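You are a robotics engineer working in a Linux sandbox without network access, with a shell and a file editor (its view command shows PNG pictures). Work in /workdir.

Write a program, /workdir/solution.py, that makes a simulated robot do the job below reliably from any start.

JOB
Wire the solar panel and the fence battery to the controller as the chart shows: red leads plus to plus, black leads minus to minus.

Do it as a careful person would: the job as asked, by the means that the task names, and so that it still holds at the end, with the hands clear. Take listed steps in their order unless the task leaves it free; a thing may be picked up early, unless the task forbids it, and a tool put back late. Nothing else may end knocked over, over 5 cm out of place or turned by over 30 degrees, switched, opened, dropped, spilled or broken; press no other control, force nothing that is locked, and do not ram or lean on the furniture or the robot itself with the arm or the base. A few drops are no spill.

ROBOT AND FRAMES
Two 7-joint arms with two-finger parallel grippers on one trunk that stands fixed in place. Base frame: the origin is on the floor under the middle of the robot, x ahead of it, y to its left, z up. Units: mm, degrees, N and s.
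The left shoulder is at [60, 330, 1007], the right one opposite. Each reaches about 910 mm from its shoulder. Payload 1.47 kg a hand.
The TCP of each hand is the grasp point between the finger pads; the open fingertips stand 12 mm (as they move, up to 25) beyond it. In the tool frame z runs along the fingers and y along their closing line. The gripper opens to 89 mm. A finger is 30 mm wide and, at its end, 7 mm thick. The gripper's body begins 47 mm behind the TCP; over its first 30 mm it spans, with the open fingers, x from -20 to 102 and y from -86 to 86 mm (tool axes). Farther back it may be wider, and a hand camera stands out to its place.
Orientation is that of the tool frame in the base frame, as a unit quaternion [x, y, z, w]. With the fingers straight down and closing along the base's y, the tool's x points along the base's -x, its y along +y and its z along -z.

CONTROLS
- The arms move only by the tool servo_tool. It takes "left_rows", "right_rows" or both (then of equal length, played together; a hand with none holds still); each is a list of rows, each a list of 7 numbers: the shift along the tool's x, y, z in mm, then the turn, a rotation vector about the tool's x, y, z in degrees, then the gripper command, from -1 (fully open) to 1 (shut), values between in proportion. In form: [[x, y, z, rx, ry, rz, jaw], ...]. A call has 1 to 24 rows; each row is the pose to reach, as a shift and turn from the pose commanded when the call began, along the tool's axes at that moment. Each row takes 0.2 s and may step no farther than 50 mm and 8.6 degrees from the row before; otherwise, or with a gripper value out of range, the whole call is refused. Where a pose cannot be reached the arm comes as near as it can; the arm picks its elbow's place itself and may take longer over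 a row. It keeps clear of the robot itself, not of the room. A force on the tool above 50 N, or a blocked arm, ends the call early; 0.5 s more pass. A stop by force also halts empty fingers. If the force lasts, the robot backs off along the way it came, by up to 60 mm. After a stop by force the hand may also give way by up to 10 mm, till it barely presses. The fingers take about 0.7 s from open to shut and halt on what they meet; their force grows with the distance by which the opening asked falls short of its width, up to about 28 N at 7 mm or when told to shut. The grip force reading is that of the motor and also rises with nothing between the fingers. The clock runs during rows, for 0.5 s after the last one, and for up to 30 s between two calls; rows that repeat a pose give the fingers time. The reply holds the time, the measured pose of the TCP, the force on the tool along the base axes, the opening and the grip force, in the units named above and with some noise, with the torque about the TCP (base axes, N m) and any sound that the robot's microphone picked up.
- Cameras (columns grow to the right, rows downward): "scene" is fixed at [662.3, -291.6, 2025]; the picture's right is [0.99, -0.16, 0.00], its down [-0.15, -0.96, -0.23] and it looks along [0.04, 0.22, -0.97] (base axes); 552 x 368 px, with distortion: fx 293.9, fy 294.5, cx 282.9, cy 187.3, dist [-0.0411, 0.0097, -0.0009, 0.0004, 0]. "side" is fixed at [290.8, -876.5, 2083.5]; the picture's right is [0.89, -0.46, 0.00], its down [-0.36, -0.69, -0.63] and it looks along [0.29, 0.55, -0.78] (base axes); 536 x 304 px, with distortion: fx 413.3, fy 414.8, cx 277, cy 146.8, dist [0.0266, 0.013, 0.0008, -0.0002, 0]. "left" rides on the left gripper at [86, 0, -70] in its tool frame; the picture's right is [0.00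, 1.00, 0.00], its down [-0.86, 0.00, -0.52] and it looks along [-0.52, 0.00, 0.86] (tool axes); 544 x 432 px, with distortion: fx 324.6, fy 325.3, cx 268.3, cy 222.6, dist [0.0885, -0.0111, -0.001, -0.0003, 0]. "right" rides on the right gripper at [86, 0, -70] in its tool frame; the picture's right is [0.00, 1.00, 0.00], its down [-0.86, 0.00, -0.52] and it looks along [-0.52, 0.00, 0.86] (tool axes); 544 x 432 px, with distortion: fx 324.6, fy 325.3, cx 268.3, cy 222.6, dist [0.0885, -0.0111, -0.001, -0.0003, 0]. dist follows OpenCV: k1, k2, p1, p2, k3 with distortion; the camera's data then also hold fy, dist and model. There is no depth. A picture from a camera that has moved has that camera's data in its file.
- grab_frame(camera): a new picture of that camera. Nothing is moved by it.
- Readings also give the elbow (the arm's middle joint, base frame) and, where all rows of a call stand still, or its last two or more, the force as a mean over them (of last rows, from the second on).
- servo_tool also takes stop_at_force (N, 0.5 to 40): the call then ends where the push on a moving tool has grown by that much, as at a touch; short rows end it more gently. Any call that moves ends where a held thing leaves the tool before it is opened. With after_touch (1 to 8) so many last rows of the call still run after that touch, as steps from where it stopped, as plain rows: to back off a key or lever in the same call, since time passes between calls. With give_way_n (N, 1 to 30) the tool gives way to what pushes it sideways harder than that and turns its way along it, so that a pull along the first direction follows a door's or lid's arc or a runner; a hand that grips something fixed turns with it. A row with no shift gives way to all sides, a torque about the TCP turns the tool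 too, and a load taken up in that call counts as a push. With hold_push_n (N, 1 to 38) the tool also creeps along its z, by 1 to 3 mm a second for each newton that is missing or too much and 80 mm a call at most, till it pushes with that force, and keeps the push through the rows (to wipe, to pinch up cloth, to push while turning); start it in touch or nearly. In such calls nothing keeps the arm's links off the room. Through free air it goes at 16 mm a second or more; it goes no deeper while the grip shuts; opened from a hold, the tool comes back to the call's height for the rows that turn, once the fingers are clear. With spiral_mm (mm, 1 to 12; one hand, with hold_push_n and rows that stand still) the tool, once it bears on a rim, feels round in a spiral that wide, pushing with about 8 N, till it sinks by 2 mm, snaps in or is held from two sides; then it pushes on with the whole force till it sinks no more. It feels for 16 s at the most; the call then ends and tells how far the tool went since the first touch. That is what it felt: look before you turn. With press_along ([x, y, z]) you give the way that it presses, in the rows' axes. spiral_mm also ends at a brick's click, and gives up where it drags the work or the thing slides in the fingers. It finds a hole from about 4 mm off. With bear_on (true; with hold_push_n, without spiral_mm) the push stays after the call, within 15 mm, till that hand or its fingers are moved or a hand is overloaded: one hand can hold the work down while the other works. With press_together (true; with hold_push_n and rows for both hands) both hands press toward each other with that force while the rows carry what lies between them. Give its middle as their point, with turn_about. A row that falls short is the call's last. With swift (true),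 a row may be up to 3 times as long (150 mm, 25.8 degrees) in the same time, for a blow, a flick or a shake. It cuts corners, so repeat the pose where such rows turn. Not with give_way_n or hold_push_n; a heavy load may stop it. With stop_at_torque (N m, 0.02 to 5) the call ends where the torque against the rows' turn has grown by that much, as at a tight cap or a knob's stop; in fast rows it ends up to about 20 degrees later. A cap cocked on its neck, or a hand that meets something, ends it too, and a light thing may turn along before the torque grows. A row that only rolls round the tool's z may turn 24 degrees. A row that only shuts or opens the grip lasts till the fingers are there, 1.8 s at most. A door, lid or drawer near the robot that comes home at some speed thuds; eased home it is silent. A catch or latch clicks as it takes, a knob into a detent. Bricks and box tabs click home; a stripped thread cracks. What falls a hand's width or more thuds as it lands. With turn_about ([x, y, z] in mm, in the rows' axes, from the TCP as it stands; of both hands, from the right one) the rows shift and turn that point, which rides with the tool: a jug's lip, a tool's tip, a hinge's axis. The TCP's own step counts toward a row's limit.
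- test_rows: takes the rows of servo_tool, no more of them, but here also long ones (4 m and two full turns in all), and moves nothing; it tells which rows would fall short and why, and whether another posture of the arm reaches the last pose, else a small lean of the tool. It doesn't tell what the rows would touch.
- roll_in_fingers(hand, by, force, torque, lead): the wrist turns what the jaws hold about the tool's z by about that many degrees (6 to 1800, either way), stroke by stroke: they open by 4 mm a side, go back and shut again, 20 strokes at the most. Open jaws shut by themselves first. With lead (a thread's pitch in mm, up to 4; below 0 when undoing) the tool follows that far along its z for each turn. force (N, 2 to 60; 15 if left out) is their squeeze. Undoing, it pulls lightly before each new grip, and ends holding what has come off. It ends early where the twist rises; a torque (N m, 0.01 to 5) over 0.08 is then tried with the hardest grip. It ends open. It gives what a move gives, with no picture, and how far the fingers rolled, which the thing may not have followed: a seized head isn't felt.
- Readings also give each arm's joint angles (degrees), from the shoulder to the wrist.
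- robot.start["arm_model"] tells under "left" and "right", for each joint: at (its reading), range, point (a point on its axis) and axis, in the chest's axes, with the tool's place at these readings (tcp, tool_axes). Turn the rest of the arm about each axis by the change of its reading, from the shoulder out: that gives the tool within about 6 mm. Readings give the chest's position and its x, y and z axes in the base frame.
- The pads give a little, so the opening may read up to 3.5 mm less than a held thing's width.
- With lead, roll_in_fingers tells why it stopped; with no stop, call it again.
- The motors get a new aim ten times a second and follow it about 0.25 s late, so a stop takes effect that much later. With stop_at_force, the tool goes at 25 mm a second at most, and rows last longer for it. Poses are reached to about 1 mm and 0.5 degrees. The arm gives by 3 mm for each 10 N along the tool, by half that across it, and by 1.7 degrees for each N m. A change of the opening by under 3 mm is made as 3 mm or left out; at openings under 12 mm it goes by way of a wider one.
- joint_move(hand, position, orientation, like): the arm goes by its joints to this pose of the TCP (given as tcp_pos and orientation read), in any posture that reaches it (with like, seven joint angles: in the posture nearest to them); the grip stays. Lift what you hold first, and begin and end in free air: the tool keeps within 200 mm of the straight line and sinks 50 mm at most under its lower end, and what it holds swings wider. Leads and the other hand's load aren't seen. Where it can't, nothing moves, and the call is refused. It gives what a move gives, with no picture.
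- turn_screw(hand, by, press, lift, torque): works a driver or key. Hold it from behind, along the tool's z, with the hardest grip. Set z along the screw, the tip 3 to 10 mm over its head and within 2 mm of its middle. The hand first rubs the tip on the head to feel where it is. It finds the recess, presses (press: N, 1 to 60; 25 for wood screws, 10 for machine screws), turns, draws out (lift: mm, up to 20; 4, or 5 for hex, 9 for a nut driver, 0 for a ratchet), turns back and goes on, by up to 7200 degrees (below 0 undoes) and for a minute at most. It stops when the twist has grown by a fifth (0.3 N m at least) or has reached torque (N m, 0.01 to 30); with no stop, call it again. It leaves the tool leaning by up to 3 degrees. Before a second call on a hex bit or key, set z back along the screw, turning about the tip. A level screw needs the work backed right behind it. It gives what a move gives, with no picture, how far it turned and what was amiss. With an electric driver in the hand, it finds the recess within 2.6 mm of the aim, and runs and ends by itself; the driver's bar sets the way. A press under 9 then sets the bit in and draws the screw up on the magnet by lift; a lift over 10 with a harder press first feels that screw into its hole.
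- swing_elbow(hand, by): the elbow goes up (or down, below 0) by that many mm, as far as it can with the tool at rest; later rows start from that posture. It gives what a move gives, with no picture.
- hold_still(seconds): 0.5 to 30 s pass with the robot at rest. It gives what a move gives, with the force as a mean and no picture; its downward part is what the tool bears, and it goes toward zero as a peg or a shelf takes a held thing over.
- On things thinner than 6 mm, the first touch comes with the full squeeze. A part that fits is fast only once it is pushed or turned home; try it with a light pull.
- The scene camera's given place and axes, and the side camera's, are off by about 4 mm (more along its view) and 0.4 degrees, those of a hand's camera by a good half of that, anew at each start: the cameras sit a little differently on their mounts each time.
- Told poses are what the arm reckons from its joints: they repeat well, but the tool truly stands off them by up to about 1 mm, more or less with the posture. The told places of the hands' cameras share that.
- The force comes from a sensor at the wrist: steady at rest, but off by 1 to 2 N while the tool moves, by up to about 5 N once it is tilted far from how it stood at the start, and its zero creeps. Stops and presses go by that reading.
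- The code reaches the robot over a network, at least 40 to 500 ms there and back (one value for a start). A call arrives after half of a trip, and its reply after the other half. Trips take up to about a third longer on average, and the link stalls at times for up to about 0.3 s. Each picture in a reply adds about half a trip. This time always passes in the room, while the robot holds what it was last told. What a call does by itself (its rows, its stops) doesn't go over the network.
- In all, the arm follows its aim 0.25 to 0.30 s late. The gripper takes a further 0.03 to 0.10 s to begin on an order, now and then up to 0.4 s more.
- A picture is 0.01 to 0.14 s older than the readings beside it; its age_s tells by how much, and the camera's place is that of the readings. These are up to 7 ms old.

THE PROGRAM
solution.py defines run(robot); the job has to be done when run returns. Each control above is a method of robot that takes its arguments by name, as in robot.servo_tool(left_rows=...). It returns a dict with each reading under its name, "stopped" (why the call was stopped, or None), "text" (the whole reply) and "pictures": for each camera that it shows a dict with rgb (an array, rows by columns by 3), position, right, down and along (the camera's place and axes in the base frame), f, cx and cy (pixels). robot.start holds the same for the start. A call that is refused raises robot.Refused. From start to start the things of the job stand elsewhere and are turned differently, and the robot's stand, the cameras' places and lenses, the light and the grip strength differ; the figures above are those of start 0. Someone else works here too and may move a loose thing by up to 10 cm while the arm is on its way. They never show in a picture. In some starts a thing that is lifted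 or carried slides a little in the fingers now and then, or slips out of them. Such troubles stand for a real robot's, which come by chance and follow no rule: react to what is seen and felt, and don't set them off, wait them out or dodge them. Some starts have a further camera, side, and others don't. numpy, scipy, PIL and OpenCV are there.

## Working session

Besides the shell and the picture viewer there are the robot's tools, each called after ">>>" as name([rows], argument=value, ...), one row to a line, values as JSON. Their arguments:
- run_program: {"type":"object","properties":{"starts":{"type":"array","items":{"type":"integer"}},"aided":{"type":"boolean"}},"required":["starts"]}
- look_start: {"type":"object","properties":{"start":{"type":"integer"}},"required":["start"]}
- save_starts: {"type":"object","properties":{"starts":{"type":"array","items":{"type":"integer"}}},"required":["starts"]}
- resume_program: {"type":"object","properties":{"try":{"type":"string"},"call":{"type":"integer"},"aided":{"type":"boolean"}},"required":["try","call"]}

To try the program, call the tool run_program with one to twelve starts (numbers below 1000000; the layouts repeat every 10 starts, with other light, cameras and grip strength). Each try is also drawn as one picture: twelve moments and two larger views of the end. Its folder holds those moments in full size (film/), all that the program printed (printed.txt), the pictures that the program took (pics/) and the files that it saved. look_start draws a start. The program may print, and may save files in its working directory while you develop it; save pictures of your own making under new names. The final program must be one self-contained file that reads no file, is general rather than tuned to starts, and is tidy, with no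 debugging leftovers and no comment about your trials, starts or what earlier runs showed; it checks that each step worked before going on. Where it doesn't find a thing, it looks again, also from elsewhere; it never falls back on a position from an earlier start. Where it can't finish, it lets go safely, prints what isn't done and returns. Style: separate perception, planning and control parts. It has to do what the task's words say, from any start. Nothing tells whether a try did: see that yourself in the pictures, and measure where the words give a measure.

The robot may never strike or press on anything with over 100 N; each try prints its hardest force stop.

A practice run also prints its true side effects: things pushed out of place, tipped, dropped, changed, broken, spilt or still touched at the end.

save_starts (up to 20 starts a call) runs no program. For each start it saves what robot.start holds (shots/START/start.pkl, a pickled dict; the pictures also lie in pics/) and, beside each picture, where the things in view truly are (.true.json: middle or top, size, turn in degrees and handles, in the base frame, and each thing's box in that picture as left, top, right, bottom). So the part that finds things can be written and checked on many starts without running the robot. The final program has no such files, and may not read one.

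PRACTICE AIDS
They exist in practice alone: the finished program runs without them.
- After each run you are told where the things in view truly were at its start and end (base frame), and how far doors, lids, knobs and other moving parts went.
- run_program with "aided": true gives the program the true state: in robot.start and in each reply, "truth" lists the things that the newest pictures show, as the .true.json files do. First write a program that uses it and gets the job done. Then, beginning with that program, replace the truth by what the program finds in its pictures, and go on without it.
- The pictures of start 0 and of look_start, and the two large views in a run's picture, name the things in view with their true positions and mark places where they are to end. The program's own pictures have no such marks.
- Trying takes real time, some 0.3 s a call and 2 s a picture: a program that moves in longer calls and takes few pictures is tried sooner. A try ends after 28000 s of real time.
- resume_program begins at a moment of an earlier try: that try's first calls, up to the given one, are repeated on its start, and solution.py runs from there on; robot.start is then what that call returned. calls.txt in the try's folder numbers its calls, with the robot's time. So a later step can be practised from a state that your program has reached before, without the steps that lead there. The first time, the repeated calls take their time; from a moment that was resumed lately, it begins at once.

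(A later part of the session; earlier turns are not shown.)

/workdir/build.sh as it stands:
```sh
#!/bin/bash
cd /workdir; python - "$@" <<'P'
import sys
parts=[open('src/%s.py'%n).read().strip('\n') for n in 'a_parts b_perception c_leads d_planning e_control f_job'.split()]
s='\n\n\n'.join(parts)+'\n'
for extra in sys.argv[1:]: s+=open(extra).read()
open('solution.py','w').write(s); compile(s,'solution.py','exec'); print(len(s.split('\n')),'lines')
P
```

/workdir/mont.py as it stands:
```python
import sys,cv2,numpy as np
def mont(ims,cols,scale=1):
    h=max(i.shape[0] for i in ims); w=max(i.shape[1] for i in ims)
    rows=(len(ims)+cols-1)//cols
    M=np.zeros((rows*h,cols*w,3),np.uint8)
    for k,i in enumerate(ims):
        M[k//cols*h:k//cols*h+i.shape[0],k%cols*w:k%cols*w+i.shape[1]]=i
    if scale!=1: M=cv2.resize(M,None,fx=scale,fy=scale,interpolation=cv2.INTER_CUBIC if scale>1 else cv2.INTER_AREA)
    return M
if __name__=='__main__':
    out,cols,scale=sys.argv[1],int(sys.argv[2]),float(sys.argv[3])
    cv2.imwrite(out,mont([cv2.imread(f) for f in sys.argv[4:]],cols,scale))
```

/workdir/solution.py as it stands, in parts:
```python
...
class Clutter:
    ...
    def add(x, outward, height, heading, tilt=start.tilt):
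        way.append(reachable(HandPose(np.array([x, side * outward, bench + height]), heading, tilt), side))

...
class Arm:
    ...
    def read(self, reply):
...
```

```bash
cd /workdir && cat src/d_planning.py
```

```text
# ============================================================================
# Planning
# ============================================================================

SHOULDER = np.array([60.0, 330.0, 1007.0])
HAND_LENGTH = 247.0         # from the wrist to the TCP
ELBOW_OUT = 62.0            # with the elbow swung out this far, the wrist stays bent in all working poses
TRAVEL_HEIGHT = 150.0       # of the TCP over the bench: the fingertips pass over the battery
CARRY_HEIGHT = 75.0         # ... with a plug whose lead is seated at its other end
TOW_HEIGHT = 265.0          # ... with a plug whose lead trails
HANG_HEIGHT = 400.0         # ... with a plug whose lead hangs clear of the bench
STAND_OFF = 28.0            # from the pin's tip to the socket while the camera checks both
WEAK_TILT = 42.0            # tilted so far, the pads hold a lying plug by their corners only
LONGEST_HANG = 230.0        # what hangs farther than this from the hand trails on the bench
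LAID = 0.85                 # the share of its hanging length over which a lead is laid down
WORK_STRIP = 165.0          # the depth of bench in front of the controller that the plans count on
WORK_WIDTH = 510.0          # ... and its width to either side of the robot


@dataclass
class Grasp:
    """Where the hand takes a plug or a cord, and its opening on the way there."""
    pose: HandPose
    opening: float


@dataclass
class Handle:
    """A place on a cord, or a plug, by which a lead can be moved."""
    point: np.ndarray
    heading: float          # of the cord or the plug
    pointing: float         # toward the lead's loose tips
    hang: float             # how far the hand lifts it
    plug: Plug = None


@dataclass
class Clutter:
    """What a grasp on a lead has to miss: boxes that stand firm, loose plugs, and points along the other lead."""
    obstacles: np.ndarray
    plugs: list
    cords: np.ndarray

    def without(self, plug):
        """The same, less the plug that is nearest to a given one, if one is given."""
        gaps = [np.inf if plug is None else level_distance(other.middle, plug.middle) for other in self.plugs]
        others = [other for other, gap in zip(self.plugs, gaps) if plug is None or gap > max(min(gaps), 12)]
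        return Clutter(self.obstacles, others, self.cords)

    def with_boxes(self, *boxes):
        return Clutter(np.vstack([self.obstacles, *boxes]), self.plugs, self.cords)


def azimuth(point, side):
    return heading_of(point - SHOULDER * (1, side, 1))


def overreach(pose, side):
    """How far a pose lies beyond the arm's easy stretch."""
    along = pose.frame[..., 2]
    to_shoulder = SHOULDER * (1, side, 1) - (pose.tcp - HAND_LENGTH * along)
    axial, radial = (to_shoulder * along).sum(axis=-1), np.linalg.norm(np.cross(to_shoulder, along), axis=-1)
    return np.maximum(np.hypot(axial, radial - 76) - 628, 0)


def in_reach(pose, side):
    """Whether the arm gets to a pose with some stretch and wrist roll to spare."""
    roll = pose.heading - azimuth(pose.tcp, side)
    return (overreach(pose, side) == 0) & (np.abs(roll) <= 160) & (np.abs(pose.heading) <= 172)


def overhang(points, bench_front):
    """How far points lie outside the part of the bench that the plans count on."""
    return np.maximum(np.maximum(bench_front - points[:, 0], np.abs(points[:, 1]) - WORK_WIDTH), 0)


def elbow_correction(elbow, pose, side):
    """How far the elbow has to rise to stand at ELBOW_OUT from the top of its circle."""
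    shoulder = SHOULDER * (1, side, 1)
    axis = pose.tcp - HAND_LENGTH * pose.frame[:, 2] - shoulder
    axis /= np.linalg.norm(axis)
    radial = elbow - shoulder - ((elbow - shoulder) @ axis) * axis
    return float(np.linalg.norm(radial) * np.cos(np.radians(ELBOW_OUT)) * np.hypot(*axis[:2]) - radial[2])


def waypoints(poses, step, turn):
    """The poses after the first, with others between them so that no step is longer or turns more than given."""
    way = []
    for start, end in zip(poses, poses[1:]):
        shift, heading, tilt = end.tcp - start.tcp, end.heading - start.heading, end.tilt - start.tilt
        count = int(np.ceil(max(np.linalg.norm(shift) / step, np.hypot(heading, tilt) / turn)))
        way += [HandPose(start.tcp + k * shift, start.heading + k * heading, start.tilt + k * tilt)
                for k in np.linspace(0, 1, count + 1)[1:]]
    return way


def clearance(poses, shape, obstacles):
    """The least gap between the obstacles and a shape, given in the tool frame, at any of the poses."""
    return box_gaps(np.vstack([placed(shape, pose.tcp, pose.frame) for pose in poses]), obstacles).min()


def reachable(pose, side):
    """The pose itself if it is in reach; else one that is tilted, or tilted and lowered, until it is."""
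    options = (HandPose(pose.tcp - drop * UP, pose.heading, pose.tilt + lean)
               for drop in np.arange(0.0, 201.0, 20.0) for lean in (0, 15, -15, 30, -30, 45))
    return next((option for option in options if option.tilt < 60 and in_reach(option, side)), pose)


def route(poses, side, shape, obstacles, lowest):
    """A way from the first pose to the last over those between, raised until it is clear of the obstacles."""
    for height in lowest + np.arange(0.0, 250.0, 25.0):
        raised = [pose if pose.tcp[2] >= height else reachable(pose.at_height(height), side) for pose in poses]
        if clearance([raised[0], *waypoints(raised, 20, 15)], shape, obstacles) > 10:
            break
    return [*raised, poses[-1]]


# ---- Views -----------------------------------------------------------------

def camera_pose(position, heading, tilt):
    return HandPose(np.asarray(position, float) - tool_frame(heading, tilt) @ CAMERA_PLACE, heading, tilt)


def view_pose(target, side, obstacles, headings, tilts, distances):
    """The first of these poses that is in reach and clear and has the camera aimed at a target; else None."""
    for distance, tilt, heading in itertools.product(distances, tilts, headings):
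        position = target - distance * tool_frame(heading, tilt - CAMERA_TILT)[:, 2]
        pose = camera_pose(position, heading, tilt)
        in_sight = point_gaps(np.linspace(target, position, 30)[3:], obstacles).min() > 5
        if in_sight and in_reach(pose, side) and clearance([pose], hand_boxes(FULL_OPENING), obstacles) > 12:
            return pose
    return None


# ---- Grasps ----------------------------------------------------------------

def pad_pose(corner, heading, tilt):
    """The pose that puts the shut pads' lowest corner, the one away from the camera, at a point."""
    return HandPose(corner - tool_frame(heading, tilt) @ (-15, 0, fingertip_reach(0)), heading, tilt)


def grip_pose(plug, tilt):
    """The pose that holds a plug by its sides, with the fingers ending short of its nose."""
    behind = 30 * np.cos(np.radians(tilt)) - 7
    return pad_pose(plug.middle - behind * direction(plug.heading) - 5.5 * UP, plug.heading, tilt)


def held_shape(tilt):
    """The shape of a hand with a plug in it, in the tool frame."""
    pose = grip_pose(Plug(np.zeros(3), 0.0), tilt)
    return np.vstack([hand_boxes(PLUG_WIDTH), placed(PLUG_SHAPE, -pose.tcp @ pose.frame, pose.frame.T)])


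def grasp_fits(grasp, side, clutter):
    """Whether a grasp is in reach, with the hand clear of the obstacles and nothing else at or between the fingers."""
    shape, tip = hand_boxes(grasp.opening), fingertip_reach(0)
    jaws = make_boxes((-15, 15, -grasp.opening / 2, grasp.opening / 2, tip - 45, tip))
    return (in_reach(grasp.pose, side) and clearance([grasp.pose], shape, clutter.obstacles) > 6
            and np.all(point_gaps(clutter.cords, placed(jaws, grasp.pose.tcp, grasp.pose.frame)) > CORD_WIDTH)
            and all(clearance([grasp.pose], np.vstack([shape[:4], jaws]), plug.boxes) > 1 for plug in clutter.plugs))


def plug_grasp(plug, side, clutter, kind):
    """A grasp in which a lying plug can be put into a socket on a kind of device, or None.

    Taken askew, a plug turns into line and slips a little forward as the fingers shut.
    """
    firm = (20, 30, 10) if kind == 'battery' else (20, 30, 10, -2)      # the camera has to pass over the battery's top
    clutter = clutter.without(plug)
    for tilts in (firm, (WEAK_TILT,)):
        for skew, opening, tilt in itertools.product((0, 16, -16, 30, -30), (36, 24), tilts):
            heading = plug.heading + skew
            pose = grip_pose(Plug(plug.middle + 0.1 * abs(skew) * direction(heading), heading), tilt)
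            grasp = Grasp(pose, opening + 0.3 * abs(skew))
            if grasp_fits(grasp, side, clutter):
                return grasp
    return None


def takeable_plug(lead, side, clutter, kind):
    """The plug of a lead that is best taken for a socket as it lies: firmly, and else the inner one; or None."""
    grasps = [(plug, plug_grasp(plug, side, clutter, kind)) for plug in lead.plugs]
    ranked = [((grasp.pose.tilt == WEAK_TILT, side * plug.middle[1]), plug) for plug, grasp in grasps if grasp]
    return min(ranked, key=lambda pair: pair[0])[1] if ranked else None


def caught_at(lead, battery):
    """The index of the point where a lead's cord lies hard against the battery, maybe under its edge; or None."""
    gaps = point_gaps(lead.cord, battery.boxes)
    return gaps.argmin() if gaps.min() < 4 else None


def handles(lead, best, plug_first):
    """The places by which a loose lead can be moved: on its cord, from a given point or the middle out; its plugs."""
    cord, last = lead.cord, len(lead.cord) - 1
    tips = (cord[0] + cord[-1]) / 2
    on_cord = [Handle(cord[k], heading_of(cord[k + 1] - cord[k - 1]), heading_of(tips - cord[k]),
                      min(CORD_STEP * max(k, last - k) + 2 * PLUG_TIP, LONGEST_HANG))
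               for k in sorted(range(3, last - 2), key=lambda k: abs(k - (last // 2 if best is None else best)))]
    plugs = [Handle(plug.middle, plug.heading, plug.heading, LONGEST_HANG, plug) for plug in lead.plugs]
    return plugs + on_cord if plug_first else on_cord + plugs


def handle_grasp(handle, side, clutter, bench):
    """Any grasp on a handle, or None. A plug may be taken askew, since it is only to be laid down elsewhere."""
    skews, length = ((0, 25, -25), 0) if handle.plug is None else ((0, 20, -20, 40, -40, 60, -60), 2 * PLUG_TIP)
    headings = sorted(wrapped(handle.heading + np.array([0.0, 180.0])), key=abs)
    for skew, tilt, heading in itertools.product(skews, (20, 5, 35, 48), headings):
        corner = at_height(handle.point - 4 * direction(heading + skew), bench + 1.5)
        grasp = Grasp(pad_pose(corner, heading + skew, tilt), 26 + 0.8 * length * abs(np.sin(np.radians(skew))))
        if grasp_fits(grasp, side, clutter.without(handle.plug)):
            return grasp
    return None


def takeable_handle(choices, side, clutter, bench, bench_front):
    """The first of some handles that can be taken, with its grasp; or None."""
    for handle in choices:
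        grasp = (handle.plug or handle.point[0] > bench_front) and handle_grasp(handle, side, clutter, bench)
        if grasp:
            return handle, grasp
    return None


# ---- Carrying leads --------------------------------------------------------

def socket_view_pose(socket):
    """The pose from which the camera sees both the held plug and the socket before it."""
    middle = socket.mouth - (STAND_OFF + PLUG_TIP) * direction(socket.heading) + 12 * UP
    return grip_pose(Plug(middle, socket.heading), 42)


def carrying_poses(start, socket, side, device, bench, bench_front, trailing, anew, farther):
    """The poses that take a plug to a socket, round the front of the device on its side.

    If the lead's other plug trails, they run high, so that it follows closely and is left in the open, not drawn
    against the device or off the bench; and they come down before the device, so that no cord drapes over it.
    Where the device leaves little room, they run on by so much farther, to draw that plug past it. To tow it anew,
    they first lift it off the bench and carry it outward.
    """
    goal = socket_view_pose(socket)
    outline_points = corners(device.boxes).reshape(-1, 3)
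    front, outer = outline_points[:, 0].min(), (side * outline_points[:, 1]).max()
    lane, out = min(goal.tcp[0] + 10, front - 40), side * start.tcp[1]
    way = []

    def add(x, outward, height, heading, tilt=start.tilt):
        way.append(reachable(HandPose(np.array([x, side * outward, bench + height]), heading, tilt), side))

    if trailing:
        x, inner = max(lane, bench_front + 50), min(side * socket.mouth[1] + 215, outer + 100)
        wide = max(out - 30, np.clip(inner + 130, outer + 70, outer + 140))
        if anew:
            add(x, out + 60, TOW_HEIGHT, 0.0, 35.0)
            add(x, out + 160, HANG_HEIGHT, 0.0, 35.0)
            add(x + 120, min(inner + 200, WORK_WIDTH - 40), HANG_HEIGHT, 0.0, 35.0)
        else:
            if start.tcp[0] > front and out < outer + 30:
                add(start.tcp[0], wide, CARRY_HEIGHT, start.heading)
            add(x, wide, TOW_HEIGHT, -side * 35.0)
        add(x, inner, TOW_HEIGHT, -side * 35.0)
    elif start.tcp[0] > lane and out > outer:
        add(lane, max(out - 50, outer), CARRY_HEIGHT, start.heading / 2)
    if lane < goal.tcp[0] and (trailing or out > side * goal.tcp[1] + 120):
        add(lane, side * goal.tcp[1] + 50 - farther, goal.tcp[2] + 20 - bench, -side * 15.0)
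    return [start, *way, goal]


def laying_poses(home, handle, grasp, side, clutter, bench_front):
    """The poses that set a hanging lead down tips first, in a clear place near home, and lay it toward the robot."""
    tips = home + grid_points(np.arange(-60.0, 301.0, 15.0), np.arange(-300.0, 301.0, 15.0))
    heading = float(np.clip(wrapped(grasp.pose.heading - handle.pointing), -95, 95))
    stages = [pad_pose(tips + np.array([-back, 0, up]) * handle.hang + 8 * UP, heading, grasp.pose.tilt)
              for back, up in ((0, 1), (0.15, 0.85), (0.55, 0.55), (LAID, 0))]
    strips = np.vstack([make_boxes((x - LAID * handle.hang, x, y - 35, y + 35, z, z + 60)) for x, y, z in tips])
    cost = (0.05 * level_distance(tips, home) + 1.5 * overreach(stages[0], side)
            + 20 * overhang(tips - (LAID * handle.hang, 0, 0), bench_front)
            + 3 * np.maximum(50 - box_gaps(strips, clutter.obstacles), 0)
            + 1.5 * np.maximum(25 - point_gaps(clutter.cords, strips).min(axis=0, initial=25), 0))
    return [reachable(HandPose(stage.tcp[cost.argmin()], heading, stage.tilt), side) for stage in stages]


def release_pose(pose, side, obstacles, bench, bench_front):
    """Where to let go of a lead after a setback: on the open bench, and with upright fingers, on which no cord hooks.

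    The way there slants, so that what hangs is laid out and does not pile up round the hand.
    """
    below, steps = at_height(pose.tcp, bench + 30), np.arange(-150.0, 151.0, 15.0)
    spots = below + grid_points(steps, steps)
    cost = (np.abs(level_distance(spots, below) - 0.6 * (pose.tcp[2] - below[2]))
            + 20 * overhang(spots, bench_front + 30) + 4 * np.maximum(65 - point_gaps(spots, obstacles).min(axis=1), 0))
    for spot, tilt in itertools.product(spots[np.argsort(cost)[:60]], (5.0, 25.0)):
        goal = HandPose(spot, pose.heading, tilt)
        if in_reach(goal, side) and clearance([*waypoints([pose, goal], 20, 15), goal], hand_boxes(26), obstacles) > 2:
            return goal
    return HandPose(below, pose.heading, pose.tilt)


# ---- Sliding the battery ---------------------------------------------------
# A state of the battery is its middle and heading, (x, y, z, heading). A push runs on an arc: it sets out at a turn
# from the battery's heading and bends by so many degrees for each mm.

ON_FRONT, ON_RIGHT, ON_BACK, ON_LEFT = 0.0, 90.0, 180.0, 270.0
PUSH_STANCES = {    # the height of the touch over the sockets, the hand's tilt and its opening
    ON_FRONT: (2, 28, 80), ON_RIGHT: (28, 12, 50), ON_BACK: (22, -6, 80), ON_LEFT: (28, -12, 50)}
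PUSH_BENDS = (0.0, 0.15, -0.15, 0.3, -0.3, 0.45, -0.45)
PUSH_LENGTHS = np.arange(0.0, 181.0, 10.0)
MAY_SHIFT, MAY_TURN = 46.0, 27.0    # how far from where it stood the battery may end
BATTERY_OUTLINE = BATTERY_SIZE * np.vstack([grid_points((-0.5, 0.5), (-0.5, 0, 0.17, 0.33)),
                                            grid_points(np.linspace(-0.5, 0.5, 7), (0.5,))])


def battery_state(battery):
    return np.array([*(battery.face + BATTERY_SIZE[0] / 2 * direction(battery.heading)), battery.heading])


def battery_at(state):
    return Device('battery', state[:3] - BATTERY_SIZE[0] / 2 * direction(state[3]), state[3])


def battery_boxes(states):
    return np.vstack([battery_at(state).boxes for state in states])


def pushed(states, turn, bend, length):
    swing = bend * length
    chord = (length * np.sinc(swing / 360))[..., None] * direction(states[..., 3] + turn + swing / 2)
    return np.concatenate([states[..., :3] + chord, (states[..., 3] + swing)[..., None]], axis=-1)


def push_pose(states, turn, short=0.0):
    """The right hand's pose with the front or rear edges of both fingertips on a side of the battery, or short of it."""
    rise, tilt, opening = PUSH_STANCES[turn]
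    heading, to_side = states[..., 3] + turn % 180, BATTERY_SIZE[1 if turn % 180 else 0] / 2
    touch = states[..., :3] - (to_side + short) * direction(states[..., 3] + turn) + rise * UP
    return HandPose(touch - tool_frame(heading, tilt) @ (15 * np.sign(tilt), 0, fingertip_reach(opening)), heading, tilt)


def push_effort(turn, length):
    return (length > 0) * (8 + 6 * (turn == ON_BACK)) + 0.03 * length


def penalty(excesses):
    """What a state costs whose measures exceed their limits by so much, or come near to them."""
    return sum(np.maximum(excess + 8, 0) + 3 * np.maximum(excess, 0) for excess in excesses)


@dataclass
class Push:
    start: np.ndarray
    turn: float
    bend: float
    length: float

    @property
    def states(self):
        return pushed(self.start, self.turn, self.bend, PUSH_LENGTHS[PUSH_LENGTHS <= self.length])

    @property
    def opening(self):
        return PUSH_STANCES[self.turn][2]


class BatteryPlanner:
    """Plans to slide the battery aside for the wiring, where it is in the way, and back to its place afterward."""

    def __init__(self, home, controller, fixed, bench_front):
        self.home, self.fixed, self.bench_front = home, fixed, bench_front
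        self.socket = controller.socket('black', RIGHT)

    def outline(self, states):
        """Points round the battery: how far before the controller's last socket they lie, and how far to its right."""
        local = (self.socket.mouth - spread(states, BATTERY_OUTLINE)) @ level_frame(self.socket.heading)
        return local[..., 0], local[..., 1]

    def cord_needed(self, states):
        """The length of cord from that socket round the battery's left end to its own minus socket."""
        depth, width, _ = BATTERY_SIZE
        marks = np.array([(-depth / 2 - 55, -SOCKET_PITCH / 2, 0), (-depth / 2, width / 2, 0), (depth / 2, width / 2, 0)])
        end, *left_corners = spread(states, marks).swapaxes(0, 1)
        start, length = self.socket.mouth - 55 * direction(self.socket.heading), 30.0
        for corner in left_corners:
            in_the_way = np.cross(end - start, corner - start)[:, 2] < 0
            length += in_the_way * level_distance(end, corner)
            end = np.where(in_the_way[:, None], corner, end)
        return length + level_distance(start, end)

    def crowding(self, states):
        """How far each state reaches into the room that the controller's plugs and their cords need."""
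        before, right = self.outline(states)
        return np.minimum(56 - before, 16 - right).max(axis=1)

    def wiring_excesses(self, states):
        """For the wiring it has to leave room for the hand and before itself, in a cord's reach and facing the robot."""
        before, right = self.outline(states)
        return [np.minimum(before - 15, 67 - right).max(axis=1), before.max(axis=1) - 118,
                self.cord_needed(states) - (CORD_LENGTH - 50), np.abs(wrapped(states[:, 3] - self.socket.heading + 6)) - 46]

    def resting_excesses(self, states):
        """In the end it has to stand in its place, clear of the controller's plugs and with the cords slack."""
        return [level_distance(states, self.home) - MAY_SHIFT, np.abs(wrapped(states[:, 3] - self.home[3])) - MAY_TURN,
                self.crowding(states), self.cord_needed(states) - (CORD_LENGTH - 10)]

    def return_costs(self, states, turn):
        """For each state, the least cost of bringing it to rest with at most one push on a side."""
        bends, lengths = np.meshgrid(PUSH_BENDS, PUSH_LENGTHS)
        ends = pushed(states[:, None, None], turn, bends, lengths)
        excesses = np.reshape(self.resting_excesses(ends.reshape(-1, 4)), (-1, *ends.shape[:3]))
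        free = np.logical_and.accumulate(in_reach(push_pose(ends, turn, 20), RIGHT) & (excesses[2] < 0), axis=1)
        costs = 2 * penalty(excesses) + push_effort(turn, lengths)
        return np.where(free | (lengths == 0), costs, np.inf).min(axis=(1, 2))

    def pushes_aside(self, battery):
        def cost(states):
            costs = penalty(self.wiring_excesses(states))
            hopeful = costs < costs.min() + 16
            cells, index = np.unique(np.round(states[hopeful] / 5), axis=0, return_inverse=True)
            back = np.minimum(self.return_costs(5 * cells, ON_RIGHT), self.return_costs(5 * cells, ON_BACK))
            costs[hopeful] += np.minimum(back, 300)[index.ravel()] - 300
            return costs

        start = battery_state(battery)
        return self.cheapest(start, PUSH_STANCES, cost) if np.max(self.wiring_excesses(start[None])) > 0 else []

    def pushes_back(self, battery):
        start = battery_state(battery)
        if np.max(self.resting_excesses(start[None])[:2]) <= 0:
            return []
        return self.cheapest(start, (ON_RIGHT, ON_BACK, ON_LEFT), lambda states: penalty(self.resting_excesses(states)))

    def free_length(self, start, turn, bend):
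        """How far a push can go with the hand in reach, the battery on the bench and neither meeting a fixed thing."""
        push = Push(start, turn, bend, PUSH_LENGTHS[-1])
        gaps, shape = box_gaps(battery_boxes(push.states), self.fixed), hand_boxes(push.opening)
        for k, state in enumerate(push.states):
            pose = push_pose(state, turn, 0 if k else 12)
            if (gaps[k] < min(5, gaps[0] - 0.5) or state[0] < min(self.bench_front + 55, start[0])
                    or not in_reach(pose, RIGHT) or clearance([pose], shape, self.fixed) < 6):
                return PUSH_LENGTHS[max(k - 1, 0)]
        return push.length

    def cheapest(self, start, turns, cost):
        """The one or two pushes that lower a cost of states most for their effort; none if none is worth it."""
        arcs = list(itertools.product(turns, PUSH_BENDS))
        firsts = np.array([(*arc, length) for arc in arcs
                           for length in PUSH_LENGTHS[PUSH_LENGTHS <= self.free_length(start, *arc)]])
        seconds = np.array([(*arc, length) for arc in arcs for length in PUSH_LENGTHS])
        halfway = pushed(start, *firsts.T)
        ends = pushed(halfway[:, None], *seconds.T)
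        costs = cost(ends.reshape(-1, 4)).reshape(ends.shape[:2])
        costs += push_effort(firsts[:, :1], firsts[:, 2:]) + push_effort(seconds[:, 0], seconds[:, 2])
        free = {}
        for i, j in zip(*np.unravel_index(np.argsort(costs, axis=None), costs.shape)):
            turn, bend, length = seconds[j]
            if length and (i, turn, bend) not in free:
                free[i, turn, bend] = self.free_length(halfway[i], turn, bend)
            if not length or length <= free[i, turn, bend]:
                return [push for push in (Push(start, *firsts[i]), Push(halfway[i], *seconds[j])) if push.length]
```

```bash
cd /workdir && cat src/f_job.py; cat dev.py
```

```text
# ============================================================================
# The job
# ============================================================================

DEVICE_ON = {LEFT: 'panel', RIGHT: 'battery'}
COLOURS_ON = {LEFT: ('black', 'red'), RIGHT: ('red', 'black')}      # the inner sockets first
ATTEMPTS = 10               # for each lead, in each round
ROUNDS = 3
SEATED_GAP = 2.3            # a plug that looks to stand out farther than this is not home
TOW_FARTHER = (190, 240, 0, 140)    # in turn, each time that a plug is towed toward the controller
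CLEAR_LEAD = 1.15           # the score above which a lead is taken as found


@dataclass(frozen=True)
class Terminal:
    """One of the eight sockets: the side whose arm and leads serve it, its colour and the device it is on."""
    side: int
    colour: str
    kind: str

    def __str__(self):
        pair = f' {DEVICE_ON[self.side]}' if self.kind == 'controller' else ''
        return f"the {self.kind}'s{pair} {'plus' if self.colour == 'red' else 'minus'} socket"


def terminals(side, colour):
    """A lead's two sockets, in the order that leaves its second plug lying where no other cord runs."""
    ends = [Terminal(side, colour, kind) for kind in ('controller', DEVICE_ON[side])]
    return ends[::-1] if (side, colour) == (RIGHT, 'black') else ends


TERMINALS = [terminal for side in (RIGHT, LEFT) for colour in COLOURS_ON[side] for terminal in terminals(side, colour)]


class Job:
    """What is known of the bench, and the steps that wire it."""

    def __init__(self, robot):
        self.arms = {side: Arm(robot, side) for side in (LEFT, RIGHT)}
        self.devices = {}
        self.seated = {}        # for each terminal with a plug in it, how far that stands out
        self.tows = itertools.cycle(TOW_FARTHER)
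        self.bench = None
        self.battery_home = None
        self.battery_slid = False

    # ---- What is known -----------------------------------------------------

    def socket(self, terminal):
        return self.devices[terminal.kind].socket(terminal.colour, terminal.side if terminal.kind == 'controller' else 0)

    def seated_plugs(self, side, colour):
        return [self.socket(end).seated_plug for end in terminals(side, colour) if end in self.seated]

    def undone(self, ends):
        return [end for end in ends if self.seated.get(end, np.inf) > SEATED_GAP]

    def device_boxes(self, *but):
        return np.vstack([device.boxes for kind, device in self.devices.items() if kind not in but])

    @property
    def obstacles(self):
        return np.vstack([self.device_boxes(), *(self.socket(end).seated_plug.boxes for end in self.seated)])

    def clutter(self, leads, colour):
        others = [lead.points for other, lead in leads.items() if other != colour]
        return Clutter(self.obstacles, [plug for lead in leads.values() for plug in lead.plugs],
                       np.vstack([np.zeros((0, 3)), *others]))

    @property
    def bench_front(self):
        return self.devices['controller'].face[0] - WORK_STRIP

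    @property
    def battery_planner(self):
        plugs = [self.socket(end).seated_plug.boxes for end in self.seated if end.kind != 'battery']
        return BatteryPlanner(self.battery_home, self.devices['controller'],
                              np.vstack([self.device_boxes('battery'), *plugs]), self.bench_front)

    def place(self, ahead, left, up=0.0):
        """A point measured from the bench under the middle of the controller's face."""
        return at_height(self.devices['controller'].face, self.bench) + (ahead, left, up)

    # ---- Looking -----------------------------------------------------------

    def survey(self):
        """Find the three devices and the bench's height, and calibrate both cameras on the way."""
        for attempt in range(3):
            back, up, skew = -25.0 * attempt, 40.0 * attempt, (0, 15, -15)[attempt]
            views = {}
            for side, spots in ((LEFT, ((510, 200, -15), (530, 20, -25))), (RIGHT, ((510, -230, 10), (530, -50, 20)))):
                arm = self.arms[side]
                views[side] = []
                for x, y, heading in spots:
                    arm.go(camera_pose((x + back, y, 1040 + up), heading + skew, 50))
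                    views[side].append(arm.look())
                self.park(arm)
                arm.calibrate(views[side] + [arm.look()])
            controller = find_devices(views[LEFT], np.arange(700.0, 861.0, 8.0)).get('controller')
            if controller is None:
                continue
            self.bench = controller.face[2] + 3 - SOCKET_HEIGHT
            heights = [self.bench + SOCKET_HEIGHT]
            found = {side: find_devices(views[side], heights) for side in views}
            self.devices = {**self.devices, **found[RIGHT], **found[LEFT]}
            if len(self.devices) == 3:
                return
        missing = {'controller', 'panel', 'battery'} - set(self.devices)
        raise Setback(f"cannot find the {' or the '.join(sorted(missing))}")

    def look_at(self, arm, target, headings, tilts, distances):
        """A view of a target from the first pose that suits, or None if none does."""
        pose = view_pose(target, arm.side, self.device_boxes(), headings, tilts, distances)
        if pose is None:
            return None
        arm.asked_opening = FULL_OPENING
        for _ in range(2):
            try:
                arm.travel(pose, self.obstacles, self.bench)
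                return arm.look()
            except Setback:
                self.unwind(arm)
        return None

    def find_battery(self):
        """Measure the battery's pose afresh, since it stands loose. Where someone else puts it, there it belongs."""
        arm, known = self.arms[RIGHT], self.devices['battery']
        looks = [(known.face, known.heading)] + [(self.place(x, y, SOCKET_HEIGHT), heading) for x, y, heading in (
            (-40, -220, 0), (-60, -120, 25), (0, -300, -25), (-60, -120, -25), (60, -260, 25))]
        for target, heading in looks:
            view = self.look_at(arm, target, (heading, 0), (58, 48), (290, 350))
            if view is not None:
                battery = tracked_battery(view, known) or find_devices([view], [known.face[2]]).get('battery')
                if battery is not None:
                    moved = level_distance(battery.face, known.face) > 30 and not self.battery_slid
                    if moved or self.battery_home is None:
                        self.battery_home = battery_state(battery)
                    self.devices['battery'] = battery
                    return battery
        raise Setback('cannot find the battery')

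    def bench_map(self, view, colour, middle, reach):
        seated = [self.socket(end).seated_plug for end in self.seated]
        front = self.bench_front - 15
        area = (max(middle[0] - reach, front - 70), middle[0] + reach, middle[1] - reach, middle[1] + reach)
        return BenchMap(view, colour, self.bench, front, self.device_boxes(), seated, area)

    def find_leads(self, side, wanted):
        """The leads of a side by colour, looking from more places until the wanted ones show."""
        spots = [(-100, 390), (40, 390), (-110, 200), (-130, 520), (130, 300), (-120, 40)]
        if any(self.seated_plugs(side, colour) for colour in wanted):
            spots.insert(0, (-110, 240))
        leads, maps = {}, []
        for count, (x, y) in enumerate(spots, 1):
            target = self.place(x, side * y)
            view = self.look_at(self.arms[side], target, (0, -side * 25, side * 25), (33, 42), (380, 320))
            for colour in COLOURS_ON[side] if view is not None else ():
                maps.append(self.bench_map(view, colour, target, 330))
                seated = self.seated_plugs(side, colour)
                lead = maps[-1].seated_lead(*seated) if len(seated) == 2 else maps[-1].lead(*seated)
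                if lead is not None and lead.score > (leads[colour].score if colour in leads else CLEAR_LEAD):
                    leads[colour] = lead
            if all(colour in leads and (count > 1 or leads[colour].beyond_doubt) for colour in wanted):
                return leads
        for colour in [colour for colour in wanted if colour not in leads and not self.seated_plugs(side, colour)]:
            parts = [chart.partial_lead() for chart in maps if chart.colour == colour]
            parts = [part for part in parts if part is not None and part.score > 0.4]
            if parts:
                leads[colour] = max(parts, key=lambda part: part.score)
        return leads

    def hover(self, arm, colour, point, heading, attempt):
        """The map of a near view of a point that is about to be grasped; each attempt looks from another side."""
        heading = heading + (0, 30, -30)[attempt % 3]
        view = self.look_at(arm, point, (heading, 0, -arm.side * 40), (33, 45, 55), (245, 300, 360))
        if view is None:
            raise Setback('there is no place from which to look closely')
        return self.bench_map(view, colour, point, 70)

    def check_sockets(self, side):
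        """Look at the plugs of a side, from more places if in doubt, and note any that stands out or is gone."""
        for kind in ('controller', DEVICE_ON[side]):
            gaps = {end: np.inf for end in self.seated if end.side == side and end.kind == kind}
            for turn in (0, 30, -30):
                doubtful = [end for end in gaps if gaps[end] > SEATED_GAP]
                if not doubtful:
                    break
                socket = self.socket(doubtful[0])
                view = self.look_at(self.arms[side], socket.seated_plug.middle, (socket.heading + turn,), (48, 56),
                                    (240, 300))
                for end in doubtful if view is not None else ():
                    gaps[end] = min(gaps[end], plug_gap(view, self.socket(end)))
            self.seated = {end: gap for end, gap in {**self.seated, **gaps}.items() if gap < np.inf}

    # ---- Making room -------------------------------------------------------

    def slide(self, push):
        arm = self.arms[RIGHT]
        self.battery_slid = True
        self.unwind(arm)
        slide_battery(arm, push, self.obstacles, self.bench)
        self.devices['battery'] = battery_at(push.states[-1])
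        self.rise(arm, TRAVEL_HEIGHT)

    def move_battery_aside(self):
        """Slide the battery aside if it stands in the way, after moving any lead that it would run over or shut in."""
        for attempt in range(7):
            battery = self.find_battery()
            pushes = self.battery_planner.pushes_aside(battery)
            if not pushes:
                return
            sweep = np.vstack([battery_boxes(push.states) for push in pushes])
            loose = [colour for colour in COLOURS_ON[RIGHT] if not self.seated_plugs(RIGHT, colour)]
            leads = self.find_leads(RIGHT, loose)
            for colour in [colour for colour in loose if colour in leads and attempt < 4]:
                lead, clutter = leads[colour], self.clutter(leads, colour)
                shut_in = takeable_plug(lead, RIGHT, clutter.with_boxes(sweep[-1:]), 'battery') is None
                if point_gaps(lead.points, sweep).min() < (150 if shut_in else 3):
                    if self.relay(self.arms[RIGHT], colour, lead, clutter, sweep):
                        break
            else:
                self.slide(pushes[0])

    def put_battery_back(self):
        """Slide the battery back to where it stood, if it is far from there."""
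        for _ in range(6):
            try:
                self.unwind(self.arms[RIGHT])
                battery = self.find_battery()
                pushes = self.battery_planner.pushes_back(battery)
                if not pushes:
                    return
                self.slide(pushes[0])
            except Setback as setback:
                print(f'Setback while putting the battery back: {setback}')
                self.recover(self.arms[RIGHT])

    def relay(self, arm, colour, lead, clutter, *keep_clear, plug_first=False):
        """Lay a loose lead where its plugs are easy to take, clear of some further boxes; False if it cannot be reached.

        A cord that is caught at the battery's edge is only drawn free.
        """
        side, battery = arm.side, self.devices['battery']
        caught = caught_at(lead, battery)
        choice = takeable_handle(handles(lead, caught, plug_first), side, clutter, self.bench, self.bench_front)
        if choice is None:
            return False
        handle, grasp = choice
        take(arm, grasp, self.obstacles, self.bench, lift=0.8)
        least, most = (0.8, 2 * CORD_WIDTH - 2) if handle.plug is None else (CORD_WIDTH + 1, grasp.opening)
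        if not least < arm.opening < most:
            raise Setback(f'the fingers missed the {colour} lead')
        if caught is None:
            home = at_height(self.devices[DEVICE_ON[side]].socket(colour).mouth, self.bench) + (-45, side * 60, 0)
            laying = laying_poses(home, handle, grasp, side, clutter.with_boxes(*keep_clear), self.bench_front)
            lifted = reachable(arm.pose.shifted(min(handle.hang, 110) * UP), side)
            arm.creep(lifted, *route([lifted, laying[0]], side, hand_boxes(arm.opening), self.obstacles,
                                     self.bench + handle.hang + 35), *laying[1:])
        else:
            away = direction(heading_of(lead.cord[caught] - battery_state(battery)[:3]))
            arm.move(reachable(arm.pose.shifted(45 * away + 8 * UP), side), step=4, stop_at_force=TUG_FORCE)
        let_go(arm, arm.opening + 20, 40 * UP)
        return True

    # ---- Wiring ------------------------------------------------------------

    def wire(self, side, colour):
        """Seat both plugs of a lead, trying again after each setback."""
        arm, setbacks = self.arms[side], 0
        for attempt in range(ATTEMPTS):
            undone = self.undone(terminals(side, colour))
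            if not undone:
                return
            terminal = undone[0]
            try:
                self.unwind(arm)
                if side == RIGHT:
                    self.move_battery_aside()
                if terminal in self.seated:
                    self.seat_again(arm, terminal)
                else:
                    self.connect(arm, terminal, attempt, stuck=setbacks % 3 == 2)
                setbacks = 0
            except Setback as setback:
                print(f'Setback at {terminal}: {setback}')
                setbacks += 1
                self.recover(arm)
                self.check_sockets(side)

    def connect(self, arm, terminal, attempt, stuck):
        """Bring a loose plug into a socket; or, if it lies badly or the job is stuck, move its lead."""
        side, colour = terminal.side, terminal.colour
        anchor = next((end for end in terminals(side, colour) if end in self.seated), None)
        leads = self.find_leads(side, [colour])
        lead = leads.get(colour)
        clutter = self.clutter({colour: lead} if lead and attempt >= ATTEMPTS - 2 else leads, colour)
        plug = takeable_plug(lead, side, clutter, terminal.kind) if lead and not stuck else None
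        if plug and (anchor or caught_at(lead, self.devices['battery']) is None):
            self.deliver(arm, terminal, *self.pick_up(arm, plug, clutter, terminal, attempt))
        elif anchor:
            self.seat_again(arm, anchor, anew=True)
        elif not lead:
            raise Setback(f'cannot find the {colour} lead')
        elif not self.relay(arm, colour, lead, clutter, plug_first=attempt % 4 == 3):
            raise Setback(f'the {colour} lead cannot be reached')

    def pick_up(self, arm, plug, clutter, terminal, attempt):
        """Look closely at a lying plug and lift it; gives the hand's tilt and how much higher than planned it holds."""
        near = self.hover(arm, terminal.colour, plug.middle, plug.heading, attempt).plug_near(plug)
        grasp = plug_grasp(near, arm.side, clutter, terminal.kind)
        if near.score < 0.5 or grasp is None:
            raise Setback(f'the {terminal.colour} plug cannot be taken where it was seen')
        rise = take(arm, grasp, self.obstacles, self.bench, lift=1.5)
        if not arm.holds_plug:
            raise Setback(f'the fingers missed the {terminal.colour} plug')
        arm.creep(arm.pose.shifted(10 * UP - 10 * direction(grasp.pose.heading)))
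        return grasp.pose.tilt, rise

    def seat_again(self, arm, terminal, anew=False):
        """Draw a plug out and seat it afresh: because it stands out, or to tow its lead's other plug anew."""
        plug, tilt = self.socket(terminal).seated_plug, 20
        plug.middle -= max(self.seated[terminal], 0) * direction(plug.heading)
        draw_out(arm, plug, tilt, self.obstacles, self.bench)
        del self.seated[terminal]
        self.deliver(arm, terminal, tilt, 0.0, anew)

    def deliver(self, arm, terminal, tilt, rise, anew=False):
        """Carry the held plug to a socket, seat it and let go."""
        side, socket = arm.side, self.socket(terminal)
        trailing = not self.seated_plugs(side, terminal.colour)
        farther = next(self.tows) if trailing and terminal.kind == 'controller' else 0
        poses = carrying_poses(arm.pose, socket, side, self.devices[DEVICE_ON[side]], self.bench, self.bench_front,
                               trailing, anew, farther)
        arm.creep(*route(poses, side, held_shape(tilt), self.obstacles, self.bench + CARRY_HEIGHT))
        self.seated[terminal] = PLUG_TIP - PLUG_NOSE        # after a setback, it may be left standing there
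        self.insert(arm, socket, tilt, rise)
        self.seated[terminal] = 0.0
        let_go(arm, 24, 60 * UP - 15 * direction(socket.heading))

    def insert(self, arm, socket, tilt, rise):
        """Line the held plug up with a socket by sight and seat it; look again if the first try fails."""
        level = grip_pose(Plug(np.zeros(3), 0.0), tilt).shifted(rise * UP)
        for _ in range(2):
            if not arm.holds_plug:
                raise Setback('the plug has slipped out of the fingers')
            view = arm.look()
            frame = arm.frame @ level.frame.T
            offset = held_plug_offset(view, arm.pose.tcp - frame @ level.tcp, frame)
            seen = find_socket(view, socket)
            if seen is None or offset is None:
                raise Setback('the socket is not where it was seen' if seen is None else 'the held plug does not show')
            middle = seen.mouth - level_frame(seen.heading) @ (offset + (PLUG_TIP, 0, -rise))
            if Insertion(arm, grip_pose(Plug(middle, seen.heading), tilt), seen.mouth).carry_out():
                return
            arm.go(arm.pose.shifted(-30 * direction(seen.heading)), step=4, stop_at_force=35)
            arm.creep(socket_view_pose(seen))
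        raise Setback('the plug does not go home')

    # ---- Resting and recovering --------------------------------------------

    def rise(self, arm, height):
        if arm.pose.tcp[2] < self.bench + height:
            arm.move(reachable(arm.pose.at_height(self.bench + height), arm.side), step=25)

    def unwind(self, arm):
        """Bring the arm back to its plain posture, high over its side of the bench."""
        self.rise(arm, 260)
        arm.swing(HandPose(self.place(-170, arm.side * 300, 270), 0.0, 33.0))

    def park(self, arm):
        if self.bench is not None:
            self.rise(arm, 260)
        arm.swing(HandPose(np.array([450.0, arm.side * 450.0, 1050.0]), arm.side * 10.0, 20.0))

    def recover(self, arm):
        """Lay down whatever the hand holds, open it and lift it clear."""
        try:
            if arm.asked_opening == 0:
                if arm.opening > 0.8 and arm.pose.tcp[2] > self.bench + 45:
                    arm.move(release_pose(arm.pose, arm.side, self.obstacles, self.bench, self.bench_front),
                             step=15, stop_at_force=7)
                arm.grip(26)
            self.rise(arm, TRAVEL_HEIGHT)
        except Setback as setback:
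            print(f'Setback while letting go: {setback}')

    def wire_side(self, side):
        """Wire the device on one side to the controller, check the result and withdraw the arm."""
        arm = self.arms[side]
        try:
            for colour in COLOURS_ON[side]:
                self.wire(side, colour)
            if side == RIGHT:
                self.put_battery_back()
            self.unwind(arm)
            self.check_sockets(side)
            self.park(arm)
        except Setback as setback:
            print(f'Setback with the {arm.name} arm: {setback}')
            self.recover(arm)

    def carry_out(self):
        for arm in self.arms.values():
            self.park(arm)
        self.survey()
        for side in (RIGHT, LEFT) * ROUNDS:
            if any(end.side == side for end in self.undone(TERMINALS)):
                self.wire_side(side)


def run(robot):
    job = Job(robot)
    try:
        job.carry_out()
    except Setback as setback:
        print(f'Giving up: {setback}')
        for arm in job.arms.values():
            job.recover(arm)
    undone = ', '.join(map(str, job.undone(TERMINALS)))
    print(f'Not done: no plug is seated in {undone}.' if undone else 'Done: all eight plugs are seated.')


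# ---- development tracing ----
import pickle as _pk, time as _tm, traceback as _tb
_LOG=[]; _T={'t':0,'truth':[],'n':0,'pic':0}; _OUT=open('trace.txt','w')
def _p(*a):
    print('%4d %5.0fs'%(_T['n'],_T['t']),*a,file=_OUT,flush=True)
def _f(v):
    if isinstance(v,Plug): return 'P(%s %.0f s%.2f)'%(np.round(v.middle,1),v.heading,v.score)
    if isinstance(v,Lead): return 'L(%s s%.2f)'%(' '.join(map(_f,v.plugs)),v.score)
    if isinstance(v,Device): return '%s(%s %.1f)'%(v.kind,np.round(v.face,1),v.heading)
    if isinstance(v,Socket): return 'S(%s %.1f)'%(np.round(v.mouth,1),v.heading)
    if isinstance(v,HandPose): return 'H(%s %.0f %.0f)'%(np.round(v.tcp),v.heading,v.tilt)
    if isinstance(v,Grasp): return 'G(%s %d)'%(_f(v.pose),v.opening)
    if isinstance(v,Handle): return 'Handle(%s hang %d %s)'%(np.round(v.point),v.hang,'plug' if v.plug else 'cord')
    if isinstance(v,Push): return 'Push(%d %.2f %d)'%(v.turn,v.bend,v.length)
    if isinstance(v,dict): return '{'+', '.join('%s:%s'%(k,_f(x)) for k,x in v.items())+'}'
    if isinstance(v,(list,tuple)): return '['+', '.join(map(_f,v))+']'
    if isinstance(v,np.ndarray): return str(np.round(v,1)) if v.size<6 else '..'
    if isinstance(v,float): return '%.1f'%v
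    if isinstance(v,(str,int,np.integer,Terminal,bool,np.bool_,type(None))): return str(v)
    return '.'
def _truth():
    return ' '.join('%s%s/%d%s'%(t['name'][0] if 'plug' in t['name'] else 'BAT',[int(c) for c in t['centre']],wrapped(t['yaw']+90),'' if t['tilt'] in(0,90) else '~%d'%t['tilt']) for t in _T['truth'] if 'lead' not in t['name'])
def _wrap(owner,name,before=False,truth=False):
    fn=getattr(owner,name,None) if owner else globals().get(name)
    if fn is None: return
    def w(*a,**k):
        if before: _p('>',name,*[x for x in map(_f,a) if x not in('.','..')])
        r=fn(*a,**k)
        if not before: _p('  ',name,'=',_f(r),('| '+_truth()) if truth else '')
        return r
    setattr(owner,name,w) if owner else globals().__setitem__(name,w)
for _n in 'mount_error find_devices tracked_battery caught_at take find_socket held_plug_offset plug_gap plug_grasp_ carrying_poses laying_poses release_pose'.split(): _wrap(None,_n,truth=_n in('tracked_battery',))
for _n in 'connect relay check_sockets recover insert seat_again'.split(): _wrap(Job,_n,before=True)
_wrap(None,'take',before=True); _wrap(None,'takeable_handle'); _wrap(Job,'find_leads',truth=True)
_wrap(BenchMap,'plug_near',truth=True); _wrap(BatteryPlanner,'pushes_aside'); _wrap(BatteryPlanner,'pushes_back')
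Insertion.plug_in=Insertion.carry_out
for _n in 'plug_in find_hole push_home holds_against_pull'.split(): _wrap(Insertion,_n)
Insertion.carry_out=Insertion.plug_in
_call=Arm.call
def _c(s,control,**k):
    _T['n']+=1; _call(s,control,**k); r=s.reply; _T['t']=r['time_s']
    rows=k.get(s.name+'_rows'); heard=[l for l in r['text'].split('\n') if l.startswith('heard')]
    small=rows and max(np.linalg.norm(x[:3]) for x in rows)<12
    if 'by' in k: _p('      elbow by %.0f'%k['by'],'left %.0f'%elbow_correction(s.elbow,s.pose,s.side),'q',np.round(r[s.name+'_joint angles']).astype(int),np.round(s.pose.tcp,1))
    if r['stopped'] or heard or small or np.linalg.norm(s.force)>6:
        _p('      .',np.round(s.pose.tcp,1),'f',s.force,'w',s.opening,(r['stopped'] or '')[:60],*heard,*[x for x in k if x=='spiral_mm'])
Arm.call=_c
_mv=Arm.move
def _m(s,*poses,**k):
    ok=_mv(s,*poses,**k)
    if not ok and not s.reply['stopped']: _p('   SHORT at',_f(s.pose),'q',np.round(s.reply[s.name+'_joint angles']),'goal',_f(list(poses)),[l for l in s.reply['text'].split('\n') if not l.startswith(('left_','right_','time','chest'))])
    return ok
Arm.move=_m
_rec=Job.recover; _T['set']=0
def _r(s,arm):
    _rec(s,arm); _T['set']+=1
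    if _T['set']>=12: raise SystemError('too many setbacks')
Job.recover=_r
def _look(s):
    r=s.robot.grab_frame(camera=s.name); _T['n']+=1; _T['truth']=r.get('truth',[]); _T['pic']+=1; pic=r['pictures'][s.name]
    tag=[f.f_code.co_name for f in [x[0] for x in _tb.walk_stack(_tb.sys._getframe())][1:6] if f.f_code.co_name not in('w','look_at')][0]
    _LOG.append(dict(tag=tag,n=_T['n'],pic=dict(pic),tcp=s.pose.tcp,tool=s.frame,opening=s.opening,err=s.mount_error,truth=_T['truth'],side=s.side))
    _p('   pic',_T['pic'],tag,_f(s.pose),'q',np.round(s.reply[s.name+'_joint angles']).astype(int))
    return View(pic,s.pose.tcp,s.frame,s.opening,s.mount_error)
Arm.look=_look
_run=run; _print=print
def run(robot):
    globals()['print']=lambda *a,**k:(_print(*a,**k),_p('!!',*a)) if 'file' not in k else _print(*a,**k)
    try: _run(robot)
    except SystemError as e: _print(e)
    finally: _print('TRUTH',_truth()); _pk.dump(_LOG,open('log.pkl','wb')); _print('time',_T['t'],'calls',_T['n'])
```

```bash
cd /workdir && ./build.sh && awk 'length>120{print FILENAME": "FNR": "length}' src/*.py; python - <<'P'
import ast,re,collections
s=open('/workdir/solution.py').read()
t=ast.parse(s)
names=collections.Counter(re.findall(r'[A-Za-z_][A-Za-z_0-9]*',s))
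defs=set()
for n in ast.walk(t):
    if isinstance(n,(ast.FunctionDef,ast.ClassDef)): defs.add(n.name)
    if isinstance(n,ast.Name) and isinstance(n.ctx,ast.Store): defs.add(n.id)
    if isinstance(n,ast.Attribute) and isinstance(n.ctx,ast.Store): defs.add(n.attr)
    if isinstance(n,ast.arg): defs.add(n.arg)
print([d for d in defs if names[d]<2])
# unused locals/args
for f in ast.walk(t):
    if isinstance(f,ast.FunctionDef):
        st={n.id for n in ast.walk(f) if isinstance(n,ast.Name) and isinstance(n.ctx,ast.Store)}|{a.arg for a in f.args.args}
        ld={n.id for n in ast.walk(f) if isinstance(n,ast.Name) and isinstance(n.ctx,ast.Load)}
        u=st-ld-{'_','self'}
        if u: print(f.name,u)
P
cat tpush.py; cat ed.py
```

```text
1769 lines
src/d_planning.py: 333: 121
src/d_planning.py: 337: 121
src/d_planning.py: 380: 122
src/d_planning.py: 395: 121
src/d_planning.py: 398: 124
src/f_job.py: 51: 121
src/f_job.py: 240: 121
['__str__']
import time,sys
exec(open('layouts.py').read().split("if __name__")[0])
for f in 'b_perception c_leads d_planning'.split(): exec(open('src/%s.py'%f).read())
from mont import mont
C=Device('controller',np.array([700,40,778.]),0);P=Device('panel',np.array([700,243,778.]),0); fixed=np.vstack([C.boxes,P.boxes])
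plugs=np.vstack([C.socket(c,RIGHT).seated_plug.boxes for c in ('red','black')])
B=[(653,-105,22),(749,-187,-11),(624,-88,20),(705,-190,-31),(618,-66,36),(647,-150,-26),(774,-178,-1),(775,-166,0),(699,-171,-27),(771,-162,0),(610,-40,-30),(620,-250,30),(840,-200,-10),(760,-290,-35),(600,-100,-38),(630,-130,0),(620,-60,5),(700,-260,25),(610,-200,-10),(680,-130,35)]
ims=[]
f=lambda ps:[(int(p.turn),float(p.bend),int(p.length)) for p in ps]
for k,(x,y,h) in enumerate(B):
    b=Device('battery',np.array([x,y,778.])-47.5*direction(h),h); home=battery_state(b); t0=time.time()
    pl=BatteryPlanner(home,C,fixed,535); ps=pl.pushes_aside(b); W=ps[-1].states[-1] if ps else home
    rs=BatteryPlanner(home,C,np.vstack([fixed,plugs]),535).pushes_back(battery_at(W)); R=rs[-1].states[-1] if rs else W
    print(k,f(ps),W[[0,1,3]].round(),'wf',np.ravel(pl.wiring_excesses(W[None])).round(),'|',f(rs),R[[0,1,3]].round(),'d %.0f t %.0f crowd %.0f cord %.0f/%.0f'%(level_distance(R,home),R[3]-h,pl.crowding(R[None])[0],pl.cord_needed(W[None])[0],pl.cord_needed(R[None])[0]),'%.1fs'%(time.time()-t0))
    c=Canvas(0.8); c.boxes(np.vstack([fixed,plugs]),(0,120,0)); c.boxes(b.boxes,(0,150,200),2)
    c.boxes(battery_boxes([W]),(255,0,0)); c.boxes(battery_boxes([R]),(255,0,255))
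    for p in ps+rs: c.line([push_pose(q,p.turn).tcp for q in p.states],(0,0,255),2)
    im=c.im[90:420,440:850].copy(); cv2.putText(im,str(k),(5,20),0,0.6,(0,0,0)); ims.append(im)
cv2.imwrite('view/a.png',mont(ims,5,0.75))
def sub(p,*pairs):
    s=open(p).read()
    for a,b in pairs:
        assert s.count(a)==1,(p,s.count(a),a)
        s=s.replace(a,b)
    open(p,'w').write(s)
def between(p,a,b,new):
    s=open(p).read(); i=s.index(a); j=s.index(b,i+1) if b else len(s)
    open(p,'w').write(s[:i]+new+s[j:])
A,B,C,D,E,F=['src/%s.py'%n for n in 'a_parts b_perception c_leads d_planning e_control f_job'.split()]
```

```bash
cd /workdir && ls runs | tail -12; ls runs/036_start152; cat runs/036_start152/printed.txt
```

```text
035_start130
035_start132
035_start134
035_start135
036_start140
036_start142
036_start143
036_start144
036_start145
036_start148
036_start152
036_start154
calls.txt
film
film.png
log.pkl
pics
printed.txt
solution.py
trace.txt
Done: all eight plugs are seated.
TRUTH r[686, 266, 778]/0~91 r[687, 115, 778]/0 b[686, 220, 778]/0~91 b[686, 70, 778]/0 r[686, 10, 778]/0 r[554, -123, 778]/32 b[578, -161, 778]/32 b[687, -34, 778]/-2 BAT[618, -109, 793]/33
time 887.4 calls 409
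```

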